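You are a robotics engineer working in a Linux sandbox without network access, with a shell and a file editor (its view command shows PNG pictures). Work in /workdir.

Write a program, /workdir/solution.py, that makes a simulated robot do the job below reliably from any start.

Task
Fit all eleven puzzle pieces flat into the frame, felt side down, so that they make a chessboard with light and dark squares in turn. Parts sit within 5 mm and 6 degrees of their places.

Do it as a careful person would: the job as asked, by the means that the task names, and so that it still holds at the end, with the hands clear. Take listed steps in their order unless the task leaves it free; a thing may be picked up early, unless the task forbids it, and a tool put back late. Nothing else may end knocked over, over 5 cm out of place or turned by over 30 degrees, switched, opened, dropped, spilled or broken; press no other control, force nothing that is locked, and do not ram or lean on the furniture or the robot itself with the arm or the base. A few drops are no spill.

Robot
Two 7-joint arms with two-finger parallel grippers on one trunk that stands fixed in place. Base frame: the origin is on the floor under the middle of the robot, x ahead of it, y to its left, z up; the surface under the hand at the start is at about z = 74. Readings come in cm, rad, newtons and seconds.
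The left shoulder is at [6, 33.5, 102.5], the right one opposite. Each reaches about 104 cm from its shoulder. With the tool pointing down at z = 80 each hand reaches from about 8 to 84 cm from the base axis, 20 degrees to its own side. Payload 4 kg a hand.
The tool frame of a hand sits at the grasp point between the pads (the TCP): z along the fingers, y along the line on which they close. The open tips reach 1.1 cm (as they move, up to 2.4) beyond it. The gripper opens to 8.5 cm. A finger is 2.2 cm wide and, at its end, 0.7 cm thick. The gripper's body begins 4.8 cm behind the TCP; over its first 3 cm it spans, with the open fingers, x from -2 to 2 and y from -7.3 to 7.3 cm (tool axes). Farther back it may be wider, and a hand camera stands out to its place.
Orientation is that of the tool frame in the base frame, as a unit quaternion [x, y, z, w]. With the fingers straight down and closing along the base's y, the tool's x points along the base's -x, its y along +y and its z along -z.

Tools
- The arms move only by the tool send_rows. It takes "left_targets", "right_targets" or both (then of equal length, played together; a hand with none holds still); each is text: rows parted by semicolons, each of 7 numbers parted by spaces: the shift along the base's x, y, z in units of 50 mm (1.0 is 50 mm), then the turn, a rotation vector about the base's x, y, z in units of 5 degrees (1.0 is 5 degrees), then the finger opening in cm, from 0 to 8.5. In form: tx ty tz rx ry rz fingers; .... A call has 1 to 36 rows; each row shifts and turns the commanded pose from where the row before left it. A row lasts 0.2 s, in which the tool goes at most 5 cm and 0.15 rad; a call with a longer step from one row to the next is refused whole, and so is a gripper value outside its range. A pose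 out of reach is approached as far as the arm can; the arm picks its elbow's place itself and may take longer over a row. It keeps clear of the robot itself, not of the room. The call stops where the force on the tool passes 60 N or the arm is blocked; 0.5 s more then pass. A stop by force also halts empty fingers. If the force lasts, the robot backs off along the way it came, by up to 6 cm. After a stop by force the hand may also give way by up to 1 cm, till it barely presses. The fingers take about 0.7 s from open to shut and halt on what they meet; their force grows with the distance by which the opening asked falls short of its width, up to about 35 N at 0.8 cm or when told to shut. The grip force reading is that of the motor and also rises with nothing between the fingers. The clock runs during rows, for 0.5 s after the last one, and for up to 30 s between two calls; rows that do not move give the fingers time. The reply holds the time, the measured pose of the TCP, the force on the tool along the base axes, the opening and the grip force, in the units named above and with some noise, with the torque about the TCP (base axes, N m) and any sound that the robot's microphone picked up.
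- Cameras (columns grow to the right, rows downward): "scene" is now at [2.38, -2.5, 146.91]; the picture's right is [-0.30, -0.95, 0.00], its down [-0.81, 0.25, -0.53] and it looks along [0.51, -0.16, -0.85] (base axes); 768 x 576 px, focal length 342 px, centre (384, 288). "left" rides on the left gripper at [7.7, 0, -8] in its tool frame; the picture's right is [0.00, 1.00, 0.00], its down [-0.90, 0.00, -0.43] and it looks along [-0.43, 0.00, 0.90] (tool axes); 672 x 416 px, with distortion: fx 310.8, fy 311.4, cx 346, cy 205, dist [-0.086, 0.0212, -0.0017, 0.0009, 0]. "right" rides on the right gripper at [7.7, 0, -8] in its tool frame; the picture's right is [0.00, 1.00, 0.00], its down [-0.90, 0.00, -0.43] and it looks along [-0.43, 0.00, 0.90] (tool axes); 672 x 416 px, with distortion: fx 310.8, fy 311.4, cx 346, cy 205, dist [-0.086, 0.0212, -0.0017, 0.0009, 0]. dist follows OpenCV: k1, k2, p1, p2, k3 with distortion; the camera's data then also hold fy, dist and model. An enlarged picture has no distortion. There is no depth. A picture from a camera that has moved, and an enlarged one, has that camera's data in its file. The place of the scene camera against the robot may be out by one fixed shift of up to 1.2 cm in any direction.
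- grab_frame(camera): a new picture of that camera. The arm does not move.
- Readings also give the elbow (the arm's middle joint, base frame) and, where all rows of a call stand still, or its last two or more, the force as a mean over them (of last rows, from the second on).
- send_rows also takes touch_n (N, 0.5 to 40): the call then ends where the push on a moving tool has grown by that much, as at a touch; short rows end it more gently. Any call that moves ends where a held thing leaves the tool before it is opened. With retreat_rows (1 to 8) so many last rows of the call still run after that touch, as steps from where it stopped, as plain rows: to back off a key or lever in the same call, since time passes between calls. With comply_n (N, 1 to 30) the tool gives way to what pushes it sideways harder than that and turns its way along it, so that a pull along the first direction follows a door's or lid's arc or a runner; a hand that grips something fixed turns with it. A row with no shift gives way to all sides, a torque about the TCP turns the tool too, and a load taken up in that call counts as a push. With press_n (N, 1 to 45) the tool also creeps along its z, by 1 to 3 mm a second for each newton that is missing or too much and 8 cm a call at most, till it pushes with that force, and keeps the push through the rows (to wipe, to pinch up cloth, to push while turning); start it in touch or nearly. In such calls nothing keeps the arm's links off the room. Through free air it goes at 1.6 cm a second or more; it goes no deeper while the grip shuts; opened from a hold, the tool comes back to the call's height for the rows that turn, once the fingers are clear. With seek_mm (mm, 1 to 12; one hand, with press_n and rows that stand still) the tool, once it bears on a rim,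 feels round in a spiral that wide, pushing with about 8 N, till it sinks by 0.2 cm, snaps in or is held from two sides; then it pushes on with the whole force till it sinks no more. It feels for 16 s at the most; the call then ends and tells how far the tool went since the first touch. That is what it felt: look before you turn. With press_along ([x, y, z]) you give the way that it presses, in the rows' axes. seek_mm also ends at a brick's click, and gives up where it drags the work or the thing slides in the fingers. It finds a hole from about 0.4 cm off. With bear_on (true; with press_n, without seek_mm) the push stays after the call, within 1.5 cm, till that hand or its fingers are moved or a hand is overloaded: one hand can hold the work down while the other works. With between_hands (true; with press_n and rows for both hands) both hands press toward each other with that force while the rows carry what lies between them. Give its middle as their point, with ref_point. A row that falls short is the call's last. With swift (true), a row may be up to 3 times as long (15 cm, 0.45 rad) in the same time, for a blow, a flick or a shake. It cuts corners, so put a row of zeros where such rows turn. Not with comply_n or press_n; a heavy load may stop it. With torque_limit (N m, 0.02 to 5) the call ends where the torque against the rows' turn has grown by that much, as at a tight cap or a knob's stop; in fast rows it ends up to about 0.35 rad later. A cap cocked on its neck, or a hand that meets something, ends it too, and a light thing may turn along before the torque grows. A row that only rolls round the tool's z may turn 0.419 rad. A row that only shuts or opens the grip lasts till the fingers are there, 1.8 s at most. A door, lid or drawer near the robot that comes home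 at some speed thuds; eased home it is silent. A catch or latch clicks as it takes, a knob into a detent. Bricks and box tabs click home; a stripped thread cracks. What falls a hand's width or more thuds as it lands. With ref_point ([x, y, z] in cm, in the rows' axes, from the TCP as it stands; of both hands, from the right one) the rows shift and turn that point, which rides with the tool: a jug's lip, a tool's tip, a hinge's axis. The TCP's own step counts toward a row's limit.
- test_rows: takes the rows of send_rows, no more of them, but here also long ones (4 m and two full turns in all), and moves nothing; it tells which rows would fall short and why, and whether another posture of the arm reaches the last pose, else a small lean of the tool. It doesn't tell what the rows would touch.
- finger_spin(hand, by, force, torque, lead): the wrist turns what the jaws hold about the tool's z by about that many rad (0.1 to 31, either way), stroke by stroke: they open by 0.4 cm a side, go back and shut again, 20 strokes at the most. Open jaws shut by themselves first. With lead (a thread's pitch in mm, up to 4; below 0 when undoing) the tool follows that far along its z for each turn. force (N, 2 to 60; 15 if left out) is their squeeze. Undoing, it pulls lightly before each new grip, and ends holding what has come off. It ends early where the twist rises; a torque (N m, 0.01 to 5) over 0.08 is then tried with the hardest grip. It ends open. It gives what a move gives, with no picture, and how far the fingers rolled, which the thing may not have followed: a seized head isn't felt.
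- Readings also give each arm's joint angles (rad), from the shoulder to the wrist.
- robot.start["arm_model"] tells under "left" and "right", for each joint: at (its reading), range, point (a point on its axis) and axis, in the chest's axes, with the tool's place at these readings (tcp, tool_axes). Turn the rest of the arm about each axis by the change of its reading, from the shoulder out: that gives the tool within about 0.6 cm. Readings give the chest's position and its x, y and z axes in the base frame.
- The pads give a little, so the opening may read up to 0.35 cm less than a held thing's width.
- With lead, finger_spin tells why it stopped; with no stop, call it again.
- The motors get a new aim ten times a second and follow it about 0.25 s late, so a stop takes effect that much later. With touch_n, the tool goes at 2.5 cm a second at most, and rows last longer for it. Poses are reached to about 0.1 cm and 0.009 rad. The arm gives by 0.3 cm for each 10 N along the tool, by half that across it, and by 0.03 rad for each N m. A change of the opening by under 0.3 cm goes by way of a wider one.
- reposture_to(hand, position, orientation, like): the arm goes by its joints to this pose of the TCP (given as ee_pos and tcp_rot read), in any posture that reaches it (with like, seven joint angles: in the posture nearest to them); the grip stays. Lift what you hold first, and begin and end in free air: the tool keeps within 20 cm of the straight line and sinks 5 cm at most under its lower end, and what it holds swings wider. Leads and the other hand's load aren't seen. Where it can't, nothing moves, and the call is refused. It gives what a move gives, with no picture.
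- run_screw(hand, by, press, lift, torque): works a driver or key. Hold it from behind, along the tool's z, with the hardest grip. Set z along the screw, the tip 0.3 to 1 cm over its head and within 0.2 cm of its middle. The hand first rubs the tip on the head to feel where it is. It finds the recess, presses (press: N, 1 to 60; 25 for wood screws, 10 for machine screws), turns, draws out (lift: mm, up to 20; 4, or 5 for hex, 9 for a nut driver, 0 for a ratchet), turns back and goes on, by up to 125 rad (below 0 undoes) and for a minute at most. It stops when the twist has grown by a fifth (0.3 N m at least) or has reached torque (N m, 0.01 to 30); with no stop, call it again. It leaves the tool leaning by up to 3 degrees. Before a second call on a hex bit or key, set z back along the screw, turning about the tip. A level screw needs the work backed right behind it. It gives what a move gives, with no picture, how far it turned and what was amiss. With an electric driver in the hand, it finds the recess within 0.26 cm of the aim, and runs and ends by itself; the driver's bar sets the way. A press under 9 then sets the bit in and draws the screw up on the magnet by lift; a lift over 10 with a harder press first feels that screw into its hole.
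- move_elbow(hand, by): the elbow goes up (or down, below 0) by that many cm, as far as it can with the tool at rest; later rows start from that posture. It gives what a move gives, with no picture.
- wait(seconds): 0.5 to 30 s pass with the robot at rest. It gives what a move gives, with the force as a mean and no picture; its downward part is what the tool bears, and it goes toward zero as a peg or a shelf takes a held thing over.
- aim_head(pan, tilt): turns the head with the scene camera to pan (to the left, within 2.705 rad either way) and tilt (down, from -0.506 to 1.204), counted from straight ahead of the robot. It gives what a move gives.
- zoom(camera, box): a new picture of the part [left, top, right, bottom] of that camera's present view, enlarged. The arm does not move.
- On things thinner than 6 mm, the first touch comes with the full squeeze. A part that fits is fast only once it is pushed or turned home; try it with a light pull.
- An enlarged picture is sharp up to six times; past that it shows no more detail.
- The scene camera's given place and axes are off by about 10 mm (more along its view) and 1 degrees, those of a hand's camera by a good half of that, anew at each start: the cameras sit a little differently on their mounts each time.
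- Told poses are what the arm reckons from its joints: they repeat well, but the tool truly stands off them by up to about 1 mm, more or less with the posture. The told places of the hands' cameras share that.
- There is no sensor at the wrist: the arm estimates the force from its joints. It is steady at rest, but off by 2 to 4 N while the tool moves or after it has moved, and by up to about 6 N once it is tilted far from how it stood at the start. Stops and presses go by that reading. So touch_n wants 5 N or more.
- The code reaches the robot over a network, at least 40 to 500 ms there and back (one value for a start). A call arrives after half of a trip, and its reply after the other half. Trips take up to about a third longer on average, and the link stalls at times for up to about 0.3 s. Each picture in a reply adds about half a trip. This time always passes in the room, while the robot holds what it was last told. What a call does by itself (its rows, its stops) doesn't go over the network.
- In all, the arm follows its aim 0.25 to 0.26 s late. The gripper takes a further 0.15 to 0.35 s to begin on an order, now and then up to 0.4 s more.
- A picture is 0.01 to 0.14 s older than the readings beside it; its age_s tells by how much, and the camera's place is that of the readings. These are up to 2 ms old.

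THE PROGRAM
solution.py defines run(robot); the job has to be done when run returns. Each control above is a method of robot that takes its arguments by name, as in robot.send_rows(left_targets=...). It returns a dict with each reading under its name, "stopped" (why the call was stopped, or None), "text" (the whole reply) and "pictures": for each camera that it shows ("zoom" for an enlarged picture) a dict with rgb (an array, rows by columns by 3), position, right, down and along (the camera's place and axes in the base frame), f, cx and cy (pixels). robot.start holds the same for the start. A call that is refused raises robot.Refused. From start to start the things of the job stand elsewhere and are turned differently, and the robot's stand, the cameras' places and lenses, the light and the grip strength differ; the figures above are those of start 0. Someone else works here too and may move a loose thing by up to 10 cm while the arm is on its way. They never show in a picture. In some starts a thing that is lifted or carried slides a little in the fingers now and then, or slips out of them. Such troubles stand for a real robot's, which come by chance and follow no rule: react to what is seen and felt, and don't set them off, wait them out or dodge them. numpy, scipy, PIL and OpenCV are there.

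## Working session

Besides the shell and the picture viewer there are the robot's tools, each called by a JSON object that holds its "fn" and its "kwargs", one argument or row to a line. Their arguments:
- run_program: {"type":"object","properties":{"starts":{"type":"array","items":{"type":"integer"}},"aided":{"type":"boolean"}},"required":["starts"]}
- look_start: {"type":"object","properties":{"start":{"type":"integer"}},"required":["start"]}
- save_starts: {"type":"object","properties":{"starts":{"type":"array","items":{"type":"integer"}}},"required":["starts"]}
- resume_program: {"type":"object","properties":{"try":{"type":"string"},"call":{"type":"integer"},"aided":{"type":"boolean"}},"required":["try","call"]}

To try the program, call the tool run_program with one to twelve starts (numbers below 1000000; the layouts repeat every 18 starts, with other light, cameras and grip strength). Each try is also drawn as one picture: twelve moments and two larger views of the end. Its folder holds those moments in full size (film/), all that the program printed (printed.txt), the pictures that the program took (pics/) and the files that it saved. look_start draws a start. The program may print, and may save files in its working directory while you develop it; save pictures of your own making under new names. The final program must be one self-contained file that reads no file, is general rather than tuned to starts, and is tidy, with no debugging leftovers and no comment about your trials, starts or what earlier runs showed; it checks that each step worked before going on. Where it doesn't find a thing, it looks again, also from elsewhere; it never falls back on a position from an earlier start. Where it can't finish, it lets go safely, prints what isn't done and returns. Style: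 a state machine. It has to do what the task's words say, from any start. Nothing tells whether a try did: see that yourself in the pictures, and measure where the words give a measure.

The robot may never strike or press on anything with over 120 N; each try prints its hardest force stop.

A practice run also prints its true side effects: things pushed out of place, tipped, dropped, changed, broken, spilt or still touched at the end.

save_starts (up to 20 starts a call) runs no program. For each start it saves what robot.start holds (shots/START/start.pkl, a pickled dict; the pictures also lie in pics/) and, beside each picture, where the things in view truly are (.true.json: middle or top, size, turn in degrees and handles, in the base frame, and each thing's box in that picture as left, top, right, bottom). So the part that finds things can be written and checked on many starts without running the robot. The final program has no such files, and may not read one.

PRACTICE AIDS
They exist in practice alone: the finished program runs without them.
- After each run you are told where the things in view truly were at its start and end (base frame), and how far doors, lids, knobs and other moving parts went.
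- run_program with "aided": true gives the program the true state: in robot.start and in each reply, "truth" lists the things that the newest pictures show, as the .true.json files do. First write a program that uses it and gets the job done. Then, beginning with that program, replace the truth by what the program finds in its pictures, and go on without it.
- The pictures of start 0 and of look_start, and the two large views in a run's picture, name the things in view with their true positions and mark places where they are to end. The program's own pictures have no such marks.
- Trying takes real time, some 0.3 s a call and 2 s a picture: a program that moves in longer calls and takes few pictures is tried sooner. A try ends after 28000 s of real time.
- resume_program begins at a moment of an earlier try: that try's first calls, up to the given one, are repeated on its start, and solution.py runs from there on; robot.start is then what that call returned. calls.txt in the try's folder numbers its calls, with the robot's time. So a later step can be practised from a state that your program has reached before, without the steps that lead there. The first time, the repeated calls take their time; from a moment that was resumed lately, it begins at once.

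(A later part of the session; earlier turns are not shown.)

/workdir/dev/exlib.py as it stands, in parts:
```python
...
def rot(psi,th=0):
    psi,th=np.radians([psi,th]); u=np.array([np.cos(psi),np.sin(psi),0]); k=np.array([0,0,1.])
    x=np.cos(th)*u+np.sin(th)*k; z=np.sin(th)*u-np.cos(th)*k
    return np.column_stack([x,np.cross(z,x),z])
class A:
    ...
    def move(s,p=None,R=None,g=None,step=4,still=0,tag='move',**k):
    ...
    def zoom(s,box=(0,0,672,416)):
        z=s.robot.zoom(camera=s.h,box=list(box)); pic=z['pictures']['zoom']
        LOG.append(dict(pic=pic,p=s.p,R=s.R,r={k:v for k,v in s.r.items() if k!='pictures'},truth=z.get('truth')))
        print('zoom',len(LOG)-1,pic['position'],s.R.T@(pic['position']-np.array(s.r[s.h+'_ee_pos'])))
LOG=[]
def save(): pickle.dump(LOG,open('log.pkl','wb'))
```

View /workdir/tmp/a.png

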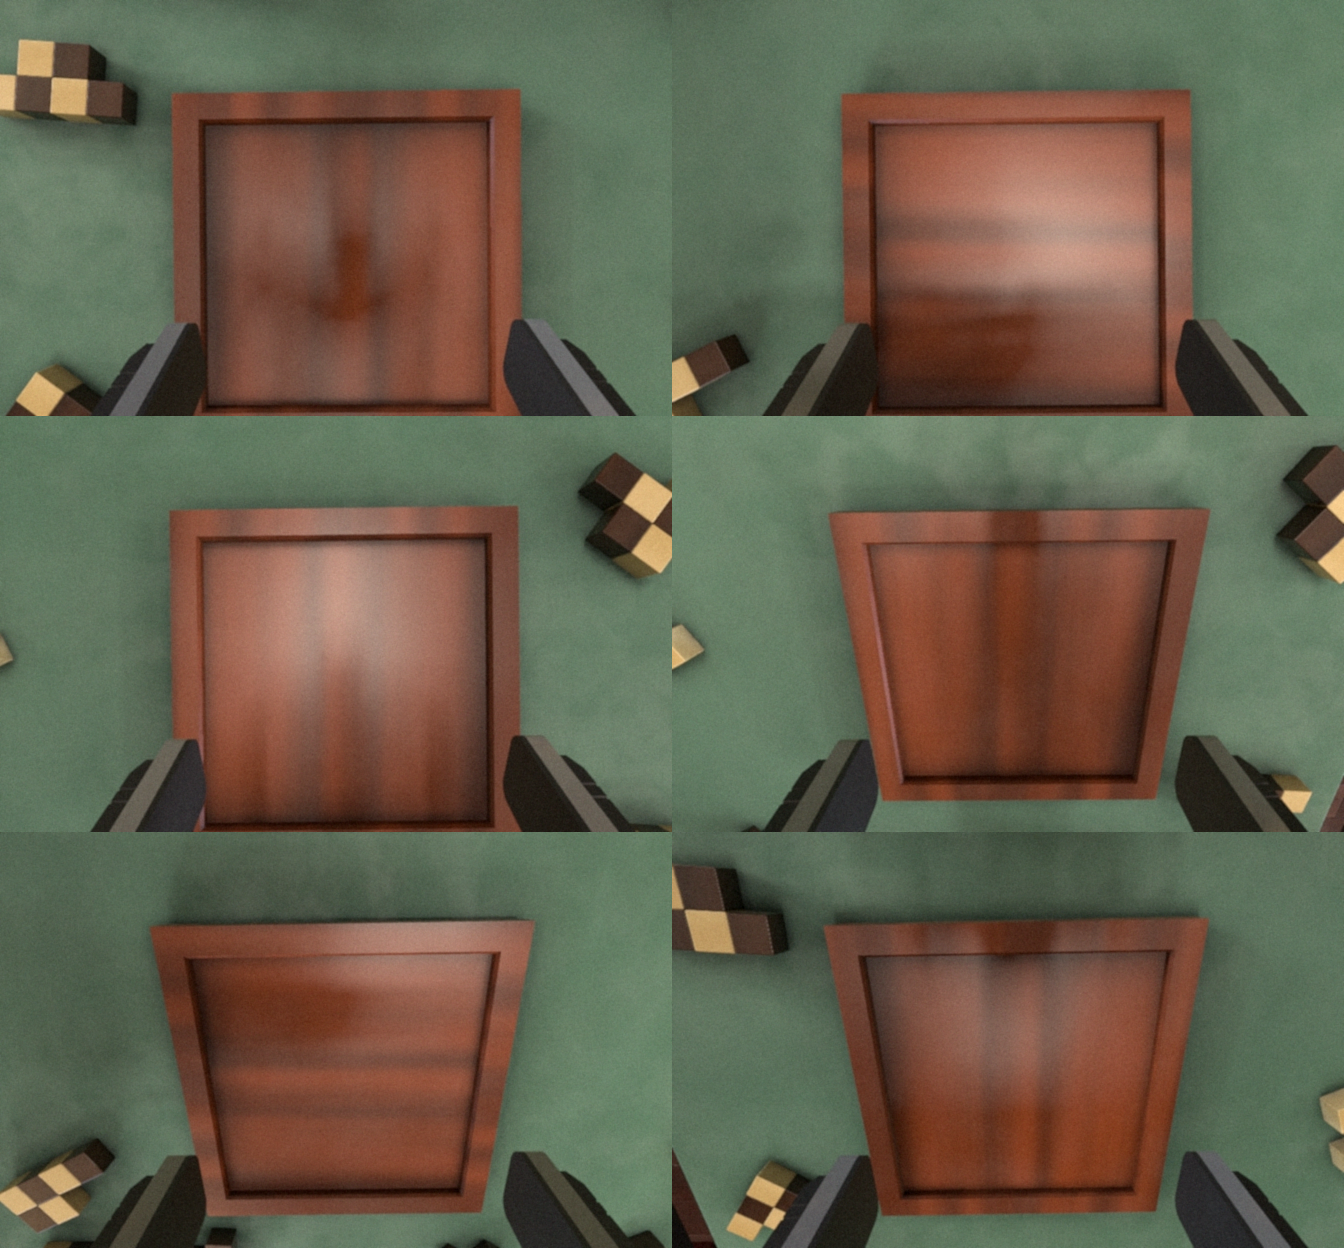

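View /workdir/tmp/b.png

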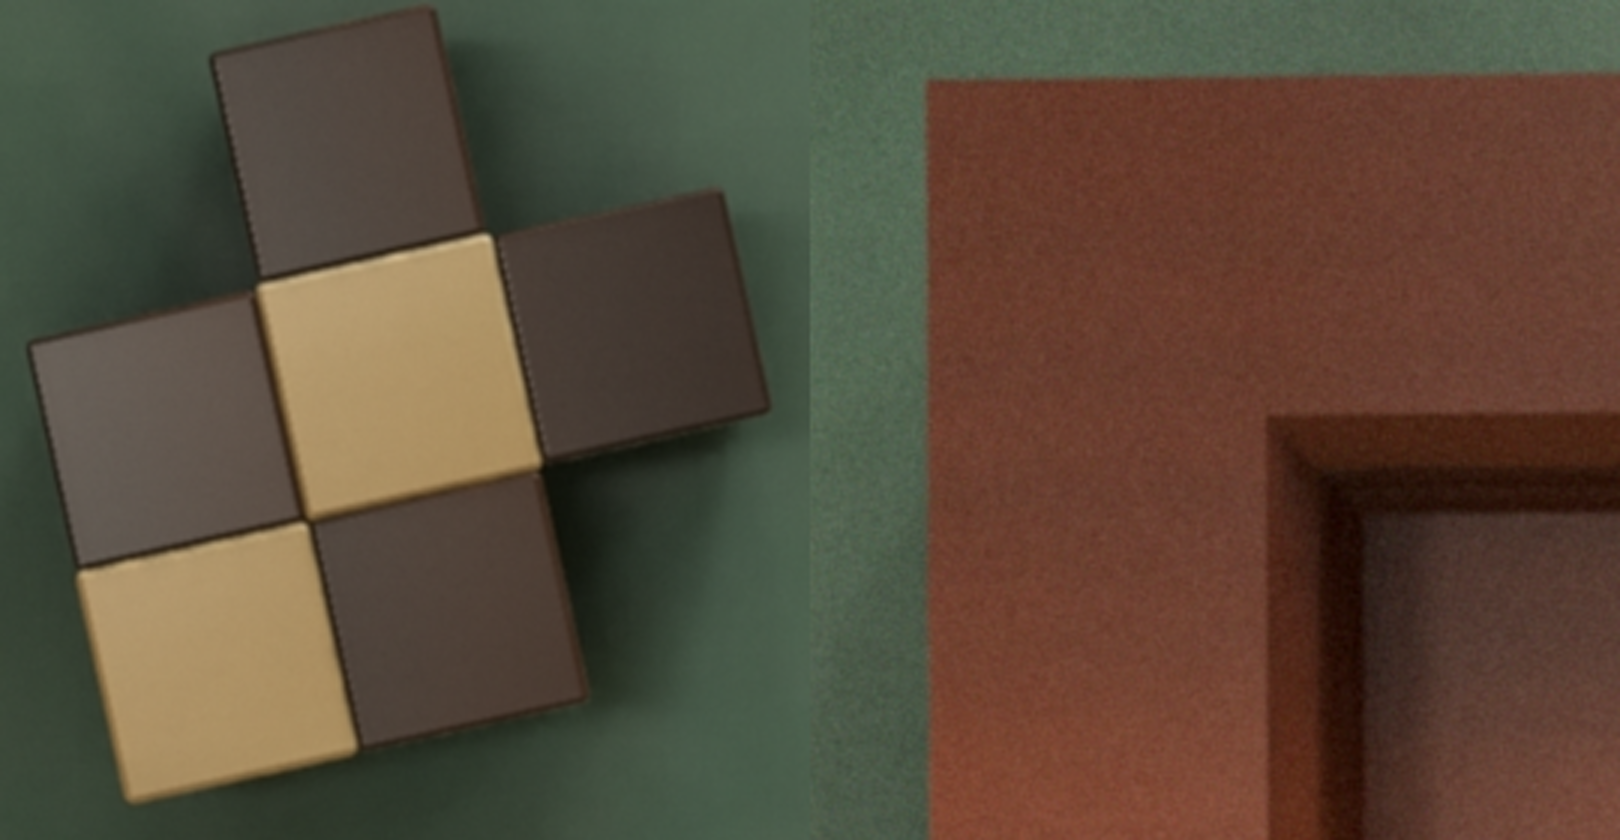

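```bash
cd /workdir; cat > dev/meas1.py <<'EOF'
import cv2, numpy as np,pickle,json
from scipy.spatial.transform import Rotation as Ro
from scipy.optimize import least_squares
from scipy.ndimage import map_coordinates, gaussian_filter1d
np.set_printoptions(precision=3,suppress=True,linewidth=200)
def T(R,p):
    M=np.eye(4);M[:3,:3]=R;M[:3,3]=p;return M
def se3(v): return T(Ro.from_rotvec(v[3:]).as_matrix(),v[:3])
def camT(pic):
    R=np.column_stack([pic['right'],pic['down'],pic['along']]);u,s,vt=np.linalg.svd(R)
    return T(u@vt,pic['position'])
def proj(pic,M,P):
    Q=P@M[:3,:3].T+M[:3,3]
    return Q[...,:2]/Q[...,2:]*pic['f']+[pic['cx'],pic['cy']]
def edges(pic,M,P,t,n,feat,rng):
    # finds a falling edge along n
    p=proj(pic,M,P); d=proj(pic,M,P+t*0.01)-p; d/=np.linalg.norm(d,axis=1)[:,None]
    nn=np.c_[-d[:,1],d[:,0]]; s=np.sign(np.sum(nn*(proj(pic,M,P+n*0.01)-p),1)); nn*=s[:,None]
    k=np.arange(-rng-2,rng+2.01,0.5); a=np.arange(-3,3.1)
    q=p[:,None,None]+nn[:,None,None]*k[None,:,None,None]+d[:,None,None]*a[None,None,:,None]
    v=map_coordinates(feat,[q[...,1],q[...,0]],order=1,cval=np.nan).mean(2)
    ok=~np.isnan(v).any(1); v=np.nan_to_num(v)
    g=-gaussian_filter1d(v,2,axis=1,order=1)*2
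    i=g[:,4:-4].argmax(1)+4; r=np.arange(len(i))
    a,b,c=g[r,i-1],g[r,i],g[r,i+1]
    off=k[i]+0.5*np.clip(0.5*(a-c)/(a-2*b+c-1e-9),-1,1)
    return p+nn*off[:,None],nn,b*ok
def square(h,z,step=0.5,m=0.5):
    P=[];t=[];n=[]
    for nx,ny in [(1,0),(0,1),(-1,0),(0,-1)]:
        for s in np.arange(-h+m,h-m+1e-6,step):
            P.append([nx*h-ny*s,ny*h+nx*s,z]);t.append([-ny,nx,0]);n.append([nx,ny,0])
    return np.array(P),np.array(t,float),np.array(n,float)
if __name__=='__main__':
    L=pickle.load(open('runs/004_start0/log.pkl','rb'))
    P,t,n=square(9.65,0)
    obs=[]
    for l in L:
        pic=l['pic']; rgb=pic['rgb'].astype(float); feat=rgb[...,0]-rgb[...,1]
        C=camT(pic); M=np.linalg.inv(C)@T(np.eye(3),[48.7,-12,75.6])
        for rng in (20,6,3):
            q,nn,s=edges(pic,M,P,t,n,feat,rng); ok=s>8
            f=lambda v: np.sum((proj(pic,M@se3(v),P)-q)*nn,1)[ok]
            r=least_squares(f,np.zeros(6),loss='cauchy',f_scale=rng/10); M=M@se3(r.x)
        W=C@M
        print(ok.sum(),np.median(abs(r.fun)),W[:3,3],np.degrees(Ro.from_matrix(W[:3,:3]).as_rotvec()))
        good=ok.copy(); good[ok]=abs(r.fun)<0.6
        obs.append((pic,C,q[good],nn[good],P[good],M))
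    def res(v,hs=True):
        out=[]
        F=T(Ro.from_euler('z',v[9]).as_matrix(),np.array([48.7,-12,75.6])+v[6:9])
        for pic,C,q,nn,Pg,M in obs:
            pic=dict(pic);pic['cx']+=v[11];pic['cy']+=v[12]
            out.append(np.sum((proj(pic,np.linalg.inv(C@se3(v[:6]))@F,Pg*(1+v[10]))-q)*nn,1))
        return np.concatenate(out)
    for free in (10,11):
        r=least_squares(lambda v:res(np.r_[v,np.zeros(13-free)]),np.zeros(free))
        print(r.x[:3],np.degrees(r.x[3:6]),r.x[6:9],np.degrees(r.x[9]),r.x[10:],np.std(r.fun))
        for pic,C,q,nn,Pg,M in obs:
            W=C@se3(r.x[:6])@M; print('   ',W[:3,3],np.degrees(Ro.from_matrix(W[:3,:3]).as_rotvec()))
    for l in L:
        C=camT(l['pic']); Rt=Ro.from_quat(l['r']['right_tcp_rot']).as_matrix()
        print(Rt.T@(C[:3,3]-l['r']['right_ee_pos']),Rt.T@C[:3,2],np.degrees(np.arcsin((Rt.T@C[:3,2])[0])))
EOF
python3 dev/meas1.py
```

```text
87 0.09783286092364533 [ 49.24  -11.938  75.729] [ 0.124 -0.419  0.694]
87 0.073121620263515 [ 48.829 -12.527  75.752] [-0.219  0.156  0.681]
87 0.08270386380124457 [ 48.192 -12.132  75.728] [0.296 0.303 0.712]
148 0.06616259115769016 [ 48.164 -12.206  75.705] [0.338 0.015 0.807]
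134 0.07832947936219481 [ 48.908 -12.54   75.699] [0.259 0.103 0.741]
142 0.15768733409726088 [ 49.244 -11.797  75.663] [-0.138 -0.034  0.758]
[-0.415  0.182  0.266] [ 0.217 -0.262  0.668] [ 0.013  0.003 -0.123] 0.05565552320644822 [] 0.32346055768336174
    [ 48.708 -12.043  75.458] [ 0.338 -0.161  0.023]
    [ 48.726 -11.995  75.48 ] [ 0.038 -0.061  0.011]
    [ 48.724 -12.027  75.454] [0.076 0.05  0.041]
    [ 48.705 -12.001  75.5  ] [0.122 0.065 0.09 ]
    [ 48.707 -12.001  75.494] [ 0.205 -0.114  0.026]
    [ 48.706 -11.996  75.455] [ 0.081 -0.085  0.042]
[-0.413  0.17   0.122] [ 0.201 -0.27   0.685] [ 0.013  0.003 -0.116] 0.03712372346796721 [0.006] 0.3220703849780189
    [ 48.706 -12.038  75.602] [ 0.322 -0.154  0.006]
    [ 48.732 -11.993  75.625] [ 0.046 -0.044 -0.006]
    [ 48.726 -12.034  75.598] [0.093 0.042 0.025]
    [ 48.707 -12.067  75.628] [0.139 0.065 0.072]
    [ 48.774 -11.999  75.623] [ 0.205 -0.098  0.007]
    [ 48.704 -11.93   75.584] [ 0.065 -0.085  0.024]
[ 7.613  0.003 -7.985] [-0.429 -0.001  0.903] -25.38752568923454
[ 7.657  0.019 -7.944] [-0.431 -0.002  0.903] -25.50545963000229
[ 7.698 -0.005 -7.898] [-0.432  0.001  0.902] -25.596908450520747
[ 7.741  0.041 -7.939] [-0.433 -0.     0.902] -25.63132530949087
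[ 7.664  0.005 -7.965] [-0.431 -0.001  0.902] -25.530624719596403
[ 7.64  -0.018 -7.95 ] [-0.429 -0.001  0.903] -25.378674455693158
```

```bash
cd /workdir; cat > dev/meas2.py <<'EOF'
import sys; sys.path.insert(0,'dev')
from meas1 import *
def load(n,run='003_start0'):
    pic=json.load(open(f'runs/{run}/pics/{n}.json')); pic['rgb']=cv2.imread(f'runs/{run}/pics/{n}.png')[...,::-1]; return pic
# pixel convention
P,t,n=square(9.65,0,0.1)
for name in ['004_zoom','006_zoom','005_zoom']:
    pic=load(name); rgb=pic['rgb'].astype(float); feat=rgb[...,0]-rgb[...,1]
    C=camT(pic)@se3(np.r_[-0.415,0.182,0.266,np.radians([0.217,-0.262,0.668])]); M=np.linalg.inv(C)@T(np.eye(3),[48.7,-12,75.48])
    q,nn,s=edges(pic,M,P,t,n,feat,10)
    e=np.sum((q-proj(pic,M,P))*nn,1)/pic['f']*22.3
    sel=(s>8)&(P[:,0]<-5)&(P[:,1]<-3)
    print(name,pic['f'],pic['position'],pic['along'],[np.median(e[sel&(n[:,k]==-1)]).round(4) for k in (0,1)])
# profile across the rim
pic=load('005_zoom'); 
im=pic['rgb'].astype(float)
print(im[300:330,130:300:2].mean((0,2)).round())
# staircase piece: profiles
pic=load('031_zoom'); im=pic['rgb'].astype(float); print(pic['f'],pic['position'])
for nm,pr,o in [('row bottom',im[255:285].mean(0),0),('col right',im[:,395:425].mean(1),0)]:
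    lum=pr.mean(1); rg=pr[:,0]-pr[:,1]
    for f in (lum,rg):
        g=gaussian_filter1d(f,1,order=1); a=abs(g)
        print(nm,[(round(i+0.5*(a[i-1]-a[i+1])/(a[i-1]-2*a[i]+a[i+1]),2).item(),round(g[i],1).item()) for i in range(1,len(a)-1) if a[i]>a[i-1] and a[i]>=a[i+1] and a[i]>2.5])
EOF
python3 dev/meas2.py
```

```text
004_zoom 399.3 [48.68, -12.04, 97.93] [-0.0018, 0.0008, -1.0] [np.float64(0.018), np.float64(0.0402)]
006_zoom 283.0 [48.67, -12.04, 97.95] [-0.0014, 0.0008, -1.0] [np.float64(0.0339), np.float64(0.0279)]
005_zoom 1735.4 [48.67, -12.04, 97.94] [-0.0016, 0.0008, -1.0] [np.float64(0.0109), np.float64(0.0131)]
[76. 76. 75. 76. 76. 84. 82. 81. 82. 81. 82. 81. 83. 82. 82. 83. 82. 82. 82. 83. 83. 84. 83. 83. 83. 83. 84. 83. 83. 82. 82. 82. 83. 82. 84. 83. 83. 83. 85. 84. 84. 84. 83. 84. 85. 84. 85. 85. 84.
 85. 85. 85. 86. 86. 85. 85. 87. 85. 85. 87. 86. 70. 51. 53. 54. 54. 55. 54. 53. 49. 38. 30. 26. 25. 26. 24. 22. 30. 43. 45. 47. 49. 52. 52. 53.]
915.9 [32.29, 8.3, 98.02]
row bottom [(9.51, -16.6), (32.43, 5.3), (210.89, 23.2), (288.84, -27.4), (291.97, 10.2), (366.73, -8.8), (370.39, 25.6), (449.06, -27.4)]
row bottom [(209.77, 9.2), (289.12, -4.2), (369.44, 3.3), (449.12, -8.8)]
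col right [(71.96, 29.6), (75.04, -10.7), (149.98, -22.0), (231.71, 41.4), (235.01, -8.3), (310.91, -23.4)]
col right [(72.05, 11.0), (150.84, -3.1), (232.21, 4.0), (311.43, -6.9)]
```

```bash
cd /workdir; cat > dev/col.py <<'EOF'
import sys; sys.path.insert(0,'dev')
from meas1 import *
for i in range(18):
    s=pickle.load(open(f'shots/{i}/start.pkl','rb'))
    out=[]
    for c in ('scene','left','right'):
        im=cv2.GaussianBlur(s['pictures'][c]['rgb'].astype(np.float32),(0,0),1.0)+4
        a=np.log(im[...,1]/im[...,0]); b=np.log(im[...,1]/im[...,2])
        m=(a>0.1)&(b>0.03)
        out.append('%s a %.2f %.2f %.2f b %.2f G %3d f%3d'%(c[0],*np.percentile(a[m],[5,50,95]),np.median(b[m]),np.median(im[...,1][m]),s['pictures'][c]['f']))
    print(i,' | '.join(out),s['head pan, tilt'],s['pictures']['scene']['position'])
EOF
python3 dev/col.py
```

```text
0 s a 0.15 0.20 0.23 b 0.25 G  82 f341 | l a 0.17 0.22 0.25 b 0.22 G  91 f310 | r a 0.16 0.20 0.23 b 0.21 G 117 f310 [-0.302, 1.007] [  2.38  -2.5  146.91]
1 s a 0.18 0.25 0.29 b 0.21 G 114 f366 | l a 0.18 0.23 0.27 b 0.22 G  99 f310 | r a 0.17 0.21 0.24 b 0.23 G 120 f310 [-0.286, 1.052] [  2.06  -2.25 146.55]
2 s a 0.16 0.20 0.23 b 0.22 G 115 f350 | l a 0.16 0.21 0.25 b 0.23 G  95 f310 | r a 0.13 0.17 0.20 b 0.24 G 104 f310 [-0.164, 1.023] [  2.52  -1.34 146.79]
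3 s a 0.17 0.22 0.25 b 0.23 G 112 f370 | l a 0.15 0.20 0.23 b 0.21 G 103 f310 | r a 0.13 0.16 0.18 b 0.26 G 130 f310 [-0.14, 1.08] [  2.05  -1.08 146.33]
4 s a 0.16 0.21 0.24 b 0.21 G 103 f354 | l a 0.13 0.18 0.20 b 0.24 G 107 f310 | r a 0.16 0.20 0.23 b 0.24 G  87 f310 [-0.117, 1.075] [  2.12  -0.91 146.37]
5 s a 0.15 0.19 0.22 b 0.24 G 103 f380 | l a 0.17 0.21 0.25 b 0.21 G 102 f310 | r a 0.14 0.18 0.21 b 0.24 G 100 f310 [-0.054, 0.897] [  3.65  -0.51 147.89]
6 s a 0.15 0.22 0.25 b 0.23 G  98 f305 | l a 0.17 0.22 0.24 b 0.21 G 100 f310 | r a 0.20 0.23 0.26 b 0.21 G 127 f310 [-0.065, 0.873] [  3.83  -0.61 148.13]
7 s a 0.17 0.22 0.25 b 0.21 G 107 f350 | l a 0.17 0.21 0.25 b 0.21 G  83 f310 | r a 0.18 0.22 0.25 b 0.22 G 109 f310 [-0.126, 0.904] [  3.54  -1.16 147.83]
8 s a 0.16 0.24 0.27 b 0.20 G 101 f301 | l a 0.18 0.23 0.27 b 0.22 G 115 f310 | r a 0.14 0.17 0.19 b 0.25 G 150 f310 [-0.169, 0.871] [  3.72  -1.59 148.14]
9 s a 0.21 0.30 0.33 b 0.17 G 101 f300 | l a 0.16 0.20 0.23 b 0.22 G 102 f310 | r a 0.19 0.24 0.26 b 0.20 G 107 f310 [0.199, 1.094] [  1.85   1.5  146.22]
10 s a 0.15 0.20 0.22 b 0.23 G  97 f323 | l a 0.18 0.24 0.27 b 0.20 G  92 f310 | r a 0.21 0.26 0.28 b 0.20 G 105 f310 [-0.229, 1.07] [  2.01  -1.77 146.41]
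11 s a 0.15 0.20 0.24 b 0.23 G 112 f364 | l a 0.23 0.28 0.32 b 0.16 G 104 f310 | r a 0.19 0.24 0.26 b 0.21 G 105 f310 [-0.241, 0.887] [  3.46  -2.22 147.98]
12 s a 0.15 0.20 0.23 b 0.21 G 104 f289 | l a 0.19 0.23 0.27 b 0.20 G 126 f310 | r a 0.18 0.22 0.25 b 0.21 G 102 f310 [-0.11, 0.958] [  3.13  -0.97 147.34]
13 s a 0.17 0.21 0.23 b 0.21 G 108 f369 | l a 0.11 0.15 0.19 b 0.24 G  97 f310 | r a 0.14 0.18 0.20 b 0.24 G 113 f310 [-0.216, 1.197] [  0.84  -1.42 145.49]
14 s a 0.15 0.22 0.25 b 0.22 G  99 f374 | l a 0.18 0.22 0.25 b 0.23 G 104 f310 | r a 0.17 0.21 0.24 b 0.20 G 102 f310 [-0.246, 0.929] [  3.14  -2.2  147.59]
15 s a 0.16 0.24 0.27 b 0.20 G 109 f353 | l a 0.15 0.18 0.22 b 0.22 G 122 f310 | r a 0.16 0.21 0.24 b 0.22 G 117 f310 [-0.302, 0.895] [  3.26  -2.76 147.91]
16 s a 0.13 0.17 0.20 b 0.24 G 105 f338 | l a 0.18 0.23 0.26 b 0.20 G 101 f310 | r a 0.15 0.20 0.23 b 0.23 G  99 f310 [-0.147, 0.955] [  3.11  -1.29 147.37]
17 s a 0.16 0.21 0.24 b 0.19 G 119 f377 | l a 0.16 0.21 0.25 b 0.21 G 129 f310 | r a 0.17 0.21 0.23 b 0.22 G 125 f310 [-0.173, 1.04] [  2.36  -1.39 146.65]
```

```bash
cd /workdir; cat dev/exlib.py > solution.py; cat >> solution.py <<'EOF'
def run(robot):
    L=A(robot,'left');a=A(robot,'right')
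    def keep(z,k):
        LOG.append(dict(pic=z['pictures'][k],truth=z.get('truth')))
    for arm,s in ((L,1),(a,-1)):
        arm.move([42,s*38,108],rot(-s*120,0))
        arm.move([30,s*46,110],rot(-s*60,0))
    r=robot.aim_head(pan=-0.15,tilt=0.98); print(r['text'], list(r['pictures']))
    keep(robot.grab_frame(camera='scene'),'scene')
    for y in (170,290):
        for x in (130,290,450):
            keep(robot.zoom(camera='scene',box=[x,y,x+213,y+160]),'zoom')
    t=robot.test_rows(right_targets='6 4 -5 0 0 0 8; 0 0 -1.5 0 0 0 8; 6 0 0 0 0 0 8;0 0 2 0 0 0 8'); print(t)
    t=robot.test_rows(right_targets='6 4 -5 0 0 0 8; 0 0 -1.5 0 0 0 8'); print(t)
    t=robot.test_rows(right_targets='6 4 -5 0 0 0 8; 0 0 -1.5 0 0 30 8;0 0 0 0 0 30 8'); print(t)
    t=robot.test_rows(right_targets='6 4 -5 0 0 0 8; -6 5 -1.5 0 0 0 8;-3 0 0 0 0 0 8'); print(t)
    save()
EOF
```

```text
(no output)
```

{"fn": "run_program", "kwargs": {
  "starts": [0,1,2,5,6,7,8,9,12,13,15,16],
  "aided": true
}}

```text
start 0: the program ran to its end; ended at 14 s after 16 calls; force stops 0; side effects: none; picture: runs/005_start0/film.png
truly, at the start (base frame, cm): puzzle frame middle [48.7, -12.0, 74.8], turned -90.0 degrees; puzzle piece middle [32.5, -1.5, 74.9], turned 86.0 degrees; puzzle piece middle [57.8, -40.7, 74.9], turned 13.0 degrees; puzzle piece middle [71.8, -16.3, 74.9], turned 116.0 degrees; puzzle piece middle [69.1, 5.9, 74.9], turned -149.0 degrees; puzzle piece middle [31.3, -35.9, 74.9], turned -59.0 degrees; puzzle piece middle [42.4, 18.3, 74.9], turned -68.0 degrees; puzzle piece middle [57.4, 25.7, 74.9], turned 13.0 degrees; puzzle piece middle [42.7, -50.9, 74.9], turned 146.0 degrees; puzzle piece middle [32.2, 8.3, 74.9], turned -91.0 degrees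; puzzle piece middle [32.0, -21.9, 74.9], turned -127.0 degrees; puzzle piece middle [41.3, 7.4, 74.9], turned -63.0 degrees; trackball ball middle [44.3, -39.1, 76.5], turned 152.0 degrees; small dish middle [44.3, -39.1, 75.1], turned -116.0 degrees
truly, at the end (base frame, cm): puzzle frame middle [48.7, -12.0, 74.8], turned -90.0 degrees; puzzle piece middle [32.5, -1.5, 74.9], turned 86.0 degrees; puzzle piece middle [57.8, -40.7, 74.9], turned 13.0 degrees; puzzle piece middle [71.8, -16.3, 74.9], turned 116.0 degrees; puzzle piece middle [69.1, 5.9, 74.9], turned -149.0 degrees; puzzle piece middle [31.3, -35.9, 74.9], turned -59.0 degrees; puzzle piece middle [42.4, 18.3, 74.9], turned -68.0 degrees; puzzle piece middle [57.4, 25.7, 74.9], turned 13.0 degrees; puzzle piece middle [42.7, -50.9, 74.9], turned 146.0 degrees; puzzle piece middle [32.2, 8.3, 74.9], turned -91.0 degrees; puzzle piece middle [32.0, -21.9, 74.9], turned -127.0 degrees; puzzle piece middle [41.3, 7.4, 74.9], turned -63.0 degrees; trackball ball middle [44.3, -39.1, 76.5], turned 152.0 degrees; small dish middle [44.3, -39.1, 75.1], turned -116.0 degrees; gear cover middle [34.7, -70.0, 75.3], turned -90.0 degrees; new gear middle [44.7, -66.0, 76.0], turned -90.0 degrees
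4.7, -70.0, 75.3], 'size': [6.8, 3.6, 2.6], 'yaw': -90.0, 'tilt': 0, 'foot_top_z': [74.0, 76.6]}, {'name': 'new gear', 'centre': [44.7, -66.0, 76.0], 'size': [2.5, 2.3, 1.6], 'yaw': -90.0, 'tilt': 0, 'foot_top_z': [75.2, 76.7]}], 'pictures': {}}
{'stopped': None, 'text': 'every row is in reach', 'every row is in reach': '', 'truth': [{'name': 'puzzle frame', 'centre': [48.7, -12.0, 74.8], 'size': [19.3, 19.3, 1.6], 'yaw': -90.0, 'tilt': 0, 'foot_top_z': [74.0, 75.6]}, {'name': 'puzzle piece', 'centre': [32.5, -1.5, 74.9], 'size': [3.9, 7.9, 1.8], 'yaw': 86.0, 'tilt': 0, 'foot_top_z': [74.0, 75.8]}, {'name': 'puzzle piece', 'centre': [57.8, -40.7, 74.9], 'size': [5.9, 5.9, 1.8], 'yaw': 13.0, 'tilt': 0, 'foot_top_z': [74.0, 75.8]}, {'name': 'puzzle piece', 'centre': [71.8, -16.3, 74.9], 'size': [7.9, 3.9, 1.8], 'yaw': 116.0, 'tilt': 0, 'foot_top_z': [74.0, 75.8]}, {'name': 'puzzle piece', 'centre': [69.1, 5.9, 74.9], 'size': [3.9, 7.9, 1.8], 'yaw': -149.0, 'tilt': 0, 'foot_top_z': [74.0, 75.8]}, {'name': 'puzzle piece', 'centre': [31.3, -35.9, 74.9], 'size': [3.9, 7.9, 1.8], 'yaw': -59.0, 'tilt': 0, 'foot_top_z': [74.0, 75.8]}, {'name': 'puzzle piece', 'centre': [42.4, 18.3, 74.9], 'size': [3.9, 5.9, 1.8], 'yaw': -68.0, 'tilt': 0, 'foot_top_z': [74.0, 75.8]}, {'name': 'puzzle piece', 'centre': [57.4, 25.7, 74.9], 'size': [5.9, 5.9, 1.8], 'yaw': 13.0, 'tilt': 0, 'foot_top_z': [74.0, 75.8]}, {'name': 'puzzle piece', 'centre': [42.7, -50.9, 74.9], 'size': [5.9, 5.9, 1.8], 'yaw': 146.0, 'tilt': 0, 'foot_top_z': [74.0, 75.8]}, {'name': 'puzzle piece', 'centre': [32.2, 8.3, 74.9], 'size': [5.9, 5.9, 1.8], 'yaw': -91.0, 'tilt': 0, 'foot_top_z': [74.0, 75.8]}, {'name': 'puzzle piece', 'centre': [32.0, -21.9, 74.9], 'size': [5.9, 5.9, 1.8], 'yaw': -127.0, 'tilt': 0, 'foot_top_z': [74.0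, 75.8]}, {'name': 'puzzle piece', 'centre': [41.3, 7.4, 74.9], 'size': [7.9, 3.9, 1.8], 'yaw': -63.0, 'tilt': 0, 'foot_top_z': [74.0, 75.8]}, {'name': 'trackball ball', 'centre': [44.3, -39.1, 76.5], 'size': [4.0, 4.0, 4.0], 'yaw': 152.0, 'tilt': 0, 'foot_top_z': [74.5, 78.5]}, {'name': 'small dish', 'centre': [44.3, -39.1, 75.1], 'size': [6.6, 6.6, 2.2], 'yaw': -116.0, 'tilt': 0, 'foot_top_z': [74.0, 76.2]}, {'name': 'gear cover', 'centre': [34.7, -70.0, 75.3], 'size': [6.8, 3.6, 2.6], 'yaw': -90.0, 'tilt': 0, 'foot_top_z': [74.0, 76.6]}, {'name': 'new gear', 'centre': [44.7, -66.0, 76.0], 'size': [2.5, 2.3, 1.6], 'yaw': -90.0, 'tilt': 0, 'foot_top_z': [75.2, 76.7]}], 'pictures': {}}

start 1: the program ran to its end; ended at 17 s after 16 calls; force stops 0; side effects: none; picture: runs/005_start1/film.png
truly, at the start (base frame, cm): puzzle frame middle [42.0, -15.4, 74.8], turned -97.0 degrees; puzzle piece middle [31.8, -36.2, 74.9], turned -116.0 degrees; puzzle piece middle [44.6, -41.6, 74.9], turned 159.0 degrees; puzzle piece middle [66.7, -20.7, 74.9], turned -151.0 degrees; puzzle piece middle [43.9, 12.9, 74.9], turned -103.0 degrees; puzzle piece middle [51.4, -32.7, 74.9], turned 70.0 degrees; puzzle piece middle [52.9, 24.9, 74.9], turned -139.0 degrees; puzzle piece middle [32.1, 22.7, 74.9], turned -120.0 degrees; puzzle piece middle [32.2, -52.4, 74.9], turned 147.0 degrees; puzzle piece middle [55.1, 11.6, 74.9], turned 175.0 degrees; puzzle piece middle [62.4, -6.3, 74.9], turned 53.0 degrees; puzzle piece middle [33.0, 6.1, 74.9], turned -89.0 degrees; trackball ball middle [55.8, -44.7, 76.5], turned 141.0 degrees; small dish middle [55.8, -44.7, 75.1], turned -127.0 degrees
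truly, at the end (base frame, cm): puzzle frame middle [42.0, -15.4, 74.8], turned -97.0 degrees; puzzle piece middle [31.8, -36.2, 74.9], turned -116.0 degrees; puzzle piece middle [44.6, -41.6, 74.9], turned 159.0 degrees; puzzle piece middle [66.7, -20.7, 74.9], turned -151.0 degrees; puzzle piece middle [43.9, 12.9, 74.9], turned -103.0 degrees; puzzle piece middle [51.4, -32.7, 74.9], turned 70.0 degrees; puzzle piece middle [52.9, 24.9, 74.9], turned -139.0 degrees; puzzle piece middle [32.1, 22.7, 74.9], turned -120.0 degrees; puzzle piece middle [32.2, -52.4, 74.9], turned 147.0 degrees; puzzle piece middle [55.1, 11.6, 74.9], turned 175.0 degrees; puzzle piece middle [62.4, -6.3, 74.9], turned 53.0 degrees; puzzle piece middle [33.0, 6.1, 74.9], turned -89.0 degrees; trackball ball middle [55.8, -44.7, 76.5], turned 141.0 degrees; gear cover middle [34.7, -70.0, 75.3], turned -90.0 degrees; new gear middle [44.7, -66.0, 76.0], turned -90.0 degrees; small dish middle [55.8, -44.7, 75.1], turned -127.0 degrees
0, 76.0], 'size': [2.5, 2.3, 1.6], 'yaw': -90.0, 'tilt': 0, 'foot_top_z': [75.2, 76.7]}, {'name': 'small dish', 'centre': [55.8, -44.7, 75.1], 'size': [6.6, 6.6, 2.2], 'yaw': -127.0, 'tilt': 0, 'foot_top_z': [74.0, 76.2]}], 'pictures': {}}
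{'stopped': None, 'text': 'every row is in reach', 'every row is in reach': '', 'truth': [{'name': 'puzzle frame', 'centre': [42.0, -15.4, 74.8], 'size': [19.3, 19.3, 1.6], 'yaw': -97.0, 'tilt': 0, 'foot_top_z': [74.0, 75.6]}, {'name': 'puzzle piece', 'centre': [31.8, -36.2, 74.9], 'size': [3.9, 7.9, 1.8], 'yaw': -116.0, 'tilt': 0, 'foot_top_z': [74.0, 75.8]}, {'name': 'puzzle piece', 'centre': [44.6, -41.6, 74.9], 'size': [5.9, 5.9, 1.8], 'yaw': 159.0, 'tilt': 0, 'foot_top_z': [74.0, 75.8]}, {'name': 'puzzle piece', 'centre': [66.7, -20.7, 74.9], 'size': [7.9, 3.9, 1.8], 'yaw': -151.0, 'tilt': 0, 'foot_top_z': [74.0, 75.8]}, {'name': 'puzzle piece', 'centre': [43.9, 12.9, 74.9], 'size': [3.9, 7.9, 1.8], 'yaw': -103.0, 'tilt': 0, 'foot_top_z': [74.0, 75.8]}, {'name': 'puzzle piece', 'centre': [51.4, -32.7, 74.9], 'size': [3.9, 7.9, 1.8], 'yaw': 70.0, 'tilt': 0, 'foot_top_z': [74.0, 75.8]}, {'name': 'puzzle piece', 'centre': [52.9, 24.9, 74.9], 'size': [3.9, 5.9, 1.8], 'yaw': -139.0, 'tilt': 0, 'foot_top_z': [74.0, 75.8]}, {'name': 'puzzle piece', 'centre': [32.1, 22.7, 74.9], 'size': [5.9, 5.9, 1.8], 'yaw': -120.0, 'tilt': 0, 'foot_top_z': [74.0, 75.8]}, {'name': 'puzzle piece', 'centre': [32.2, -52.4, 74.9], 'size': [5.9, 5.9, 1.8], 'yaw': 147.0, 'tilt': 0, 'foot_top_z': [74.0, 75.8]}, {'name': 'puzzle piece', 'centre': [55.1, 11.6, 74.9], 'size': [5.9, 5.9, 1.8], 'yaw': 175.0, 'tilt': 0, 'foot_top_z': [74.0, 75.8]}, {'name': 'puzzle piece', 'centre': [62.4, -6.3, 74.9], 'size': [5.9, 5.9, 1.8], 'yaw': 53.0, 'tilt': 0, 'foot_top_z': [74.0, 75.8]}, {'name': 'puzzle piece', 'centre': [33.0, 6.1, 74.9], 'size': [7.9, 3.9, 1.8], 'yaw': -89.0, 'tilt': 0, 'foot_top_z': [74.0, 75.8]}, {'name': 'trackball ball', 'centre': [55.8, -44.7, 76.5], 'size': [4.0, 4.0, 4.0], 'yaw': 141.0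, 'tilt': 0, 'foot_top_z': [74.5, 78.5]}, {'name': 'gear cover', 'centre': [34.7, -70.0, 75.3], 'size': [6.8, 3.6, 2.6], 'yaw': -90.0, 'tilt': 0, 'foot_top_z': [74.0, 76.6]}, {'name': 'new gear', 'centre': [44.7, -66.0, 76.0], 'size': [2.5, 2.3, 1.6], 'yaw': -90.0, 'tilt': 0, 'foot_top_z': [75.2, 76.7]}, {'name': 'small dish', 'centre': [55.8, -44.7, 75.1], 'size': [6.6, 6.6, 2.2], 'yaw': -127.0, 'tilt': 0, 'foot_top_z': [74.0, 76.2]}], 'pictures': {}}

start 2: the program ran to its end; ended at 12 s after 16 calls; force stops 0; side effects: none; picture: runs/005_start2/film.png
truly, at the start (base frame, cm): puzzle frame middle [68.6, 0.2, 74.8], turned 166.0 degrees; puzzle piece middle [46.9, -28.0, 74.9], turned 173.0 degrees; puzzle piece middle [34.4, -47.8, 74.9], turned 17.0 degrees; puzzle piece middle [46.8, -18.1, 74.9], turned -36.0 degrees; puzzle piece middle [43.4, 0.4, 74.9], turned -88.0 degrees; puzzle piece middle [44.9, -55.9, 74.9], turned -111.0 degrees; puzzle piece middle [69.6, 20.8, 74.9], turned 115.0 degrees; puzzle piece middle [33.0, -2.5, 74.9], turned 10.0 degrees; puzzle piece middle [34.4, -32.2, 74.9], turned -46.0 degrees; puzzle piece middle [43.1, 20.0, 74.9], turned -70.0 degrees; puzzle piece middle [36.7, -13.3, 74.9], turned -41.0 degrees; puzzle piece middle [29.7, 21.2, 74.9], turned 91.0 degrees
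truly, at the end (base frame, cm): puzzle frame middle [68.6, 0.2, 74.8], turned 166.0 degrees; puzzle piece middle [46.9, -28.0, 74.9], turned 173.0 degrees; puzzle piece middle [34.4, -47.8, 74.9], turned 17.0 degrees; puzzle piece middle [46.8, -18.1, 74.9], turned -36.0 degrees; puzzle piece middle [43.4, 0.4, 74.9], turned -88.0 degrees; puzzle piece middle [44.9, -55.9, 74.9], turned -111.0 degrees; puzzle piece middle [69.6, 20.8, 74.9], turned 115.0 degrees; puzzle piece middle [33.0, -2.5, 74.9], turned 10.0 degrees; puzzle piece middle [34.4, -32.2, 74.9], turned -46.0 degrees; puzzle piece middle [43.1, 20.0, 74.9], turned -70.0 degrees; puzzle piece middle [36.7, -13.3, 74.9], turned -41.0 degrees; puzzle piece middle [29.7, 21.2, 74.9], turned 91.0 degrees; gear cover middle [34.7, -70.0, 75.3], turned -90.0 degrees; new gear middle [44.7, -66.0, 76.0], turned -90.0 degrees
': [36.7, -13.3, 74.9], 'size': [5.9, 5.9, 1.8], 'yaw': -41.0, 'tilt': 0, 'foot_top_z': [74.0, 75.8]}, {'name': 'puzzle piece', 'centre': [29.7, 21.2, 74.9], 'size': [7.9, 3.9, 1.8], 'yaw': 91.0, 'tilt': 0, 'foot_top_z': [74.0, 75.8]}, {'name': 'gear cover', 'centre': [34.7, -70.0, 75.3], 'size': [6.8, 3.6, 2.6], 'yaw': -90.0, 'tilt': 0, 'foot_top_z': [74.0, 76.6]}, {'name': 'new gear', 'centre': [44.7, -66.0, 76.0], 'size': [2.5, 2.3, 1.6], 'yaw': -90.0, 'tilt': 0, 'foot_top_z': [75.2, 76.7]}], 'pictures': {}}
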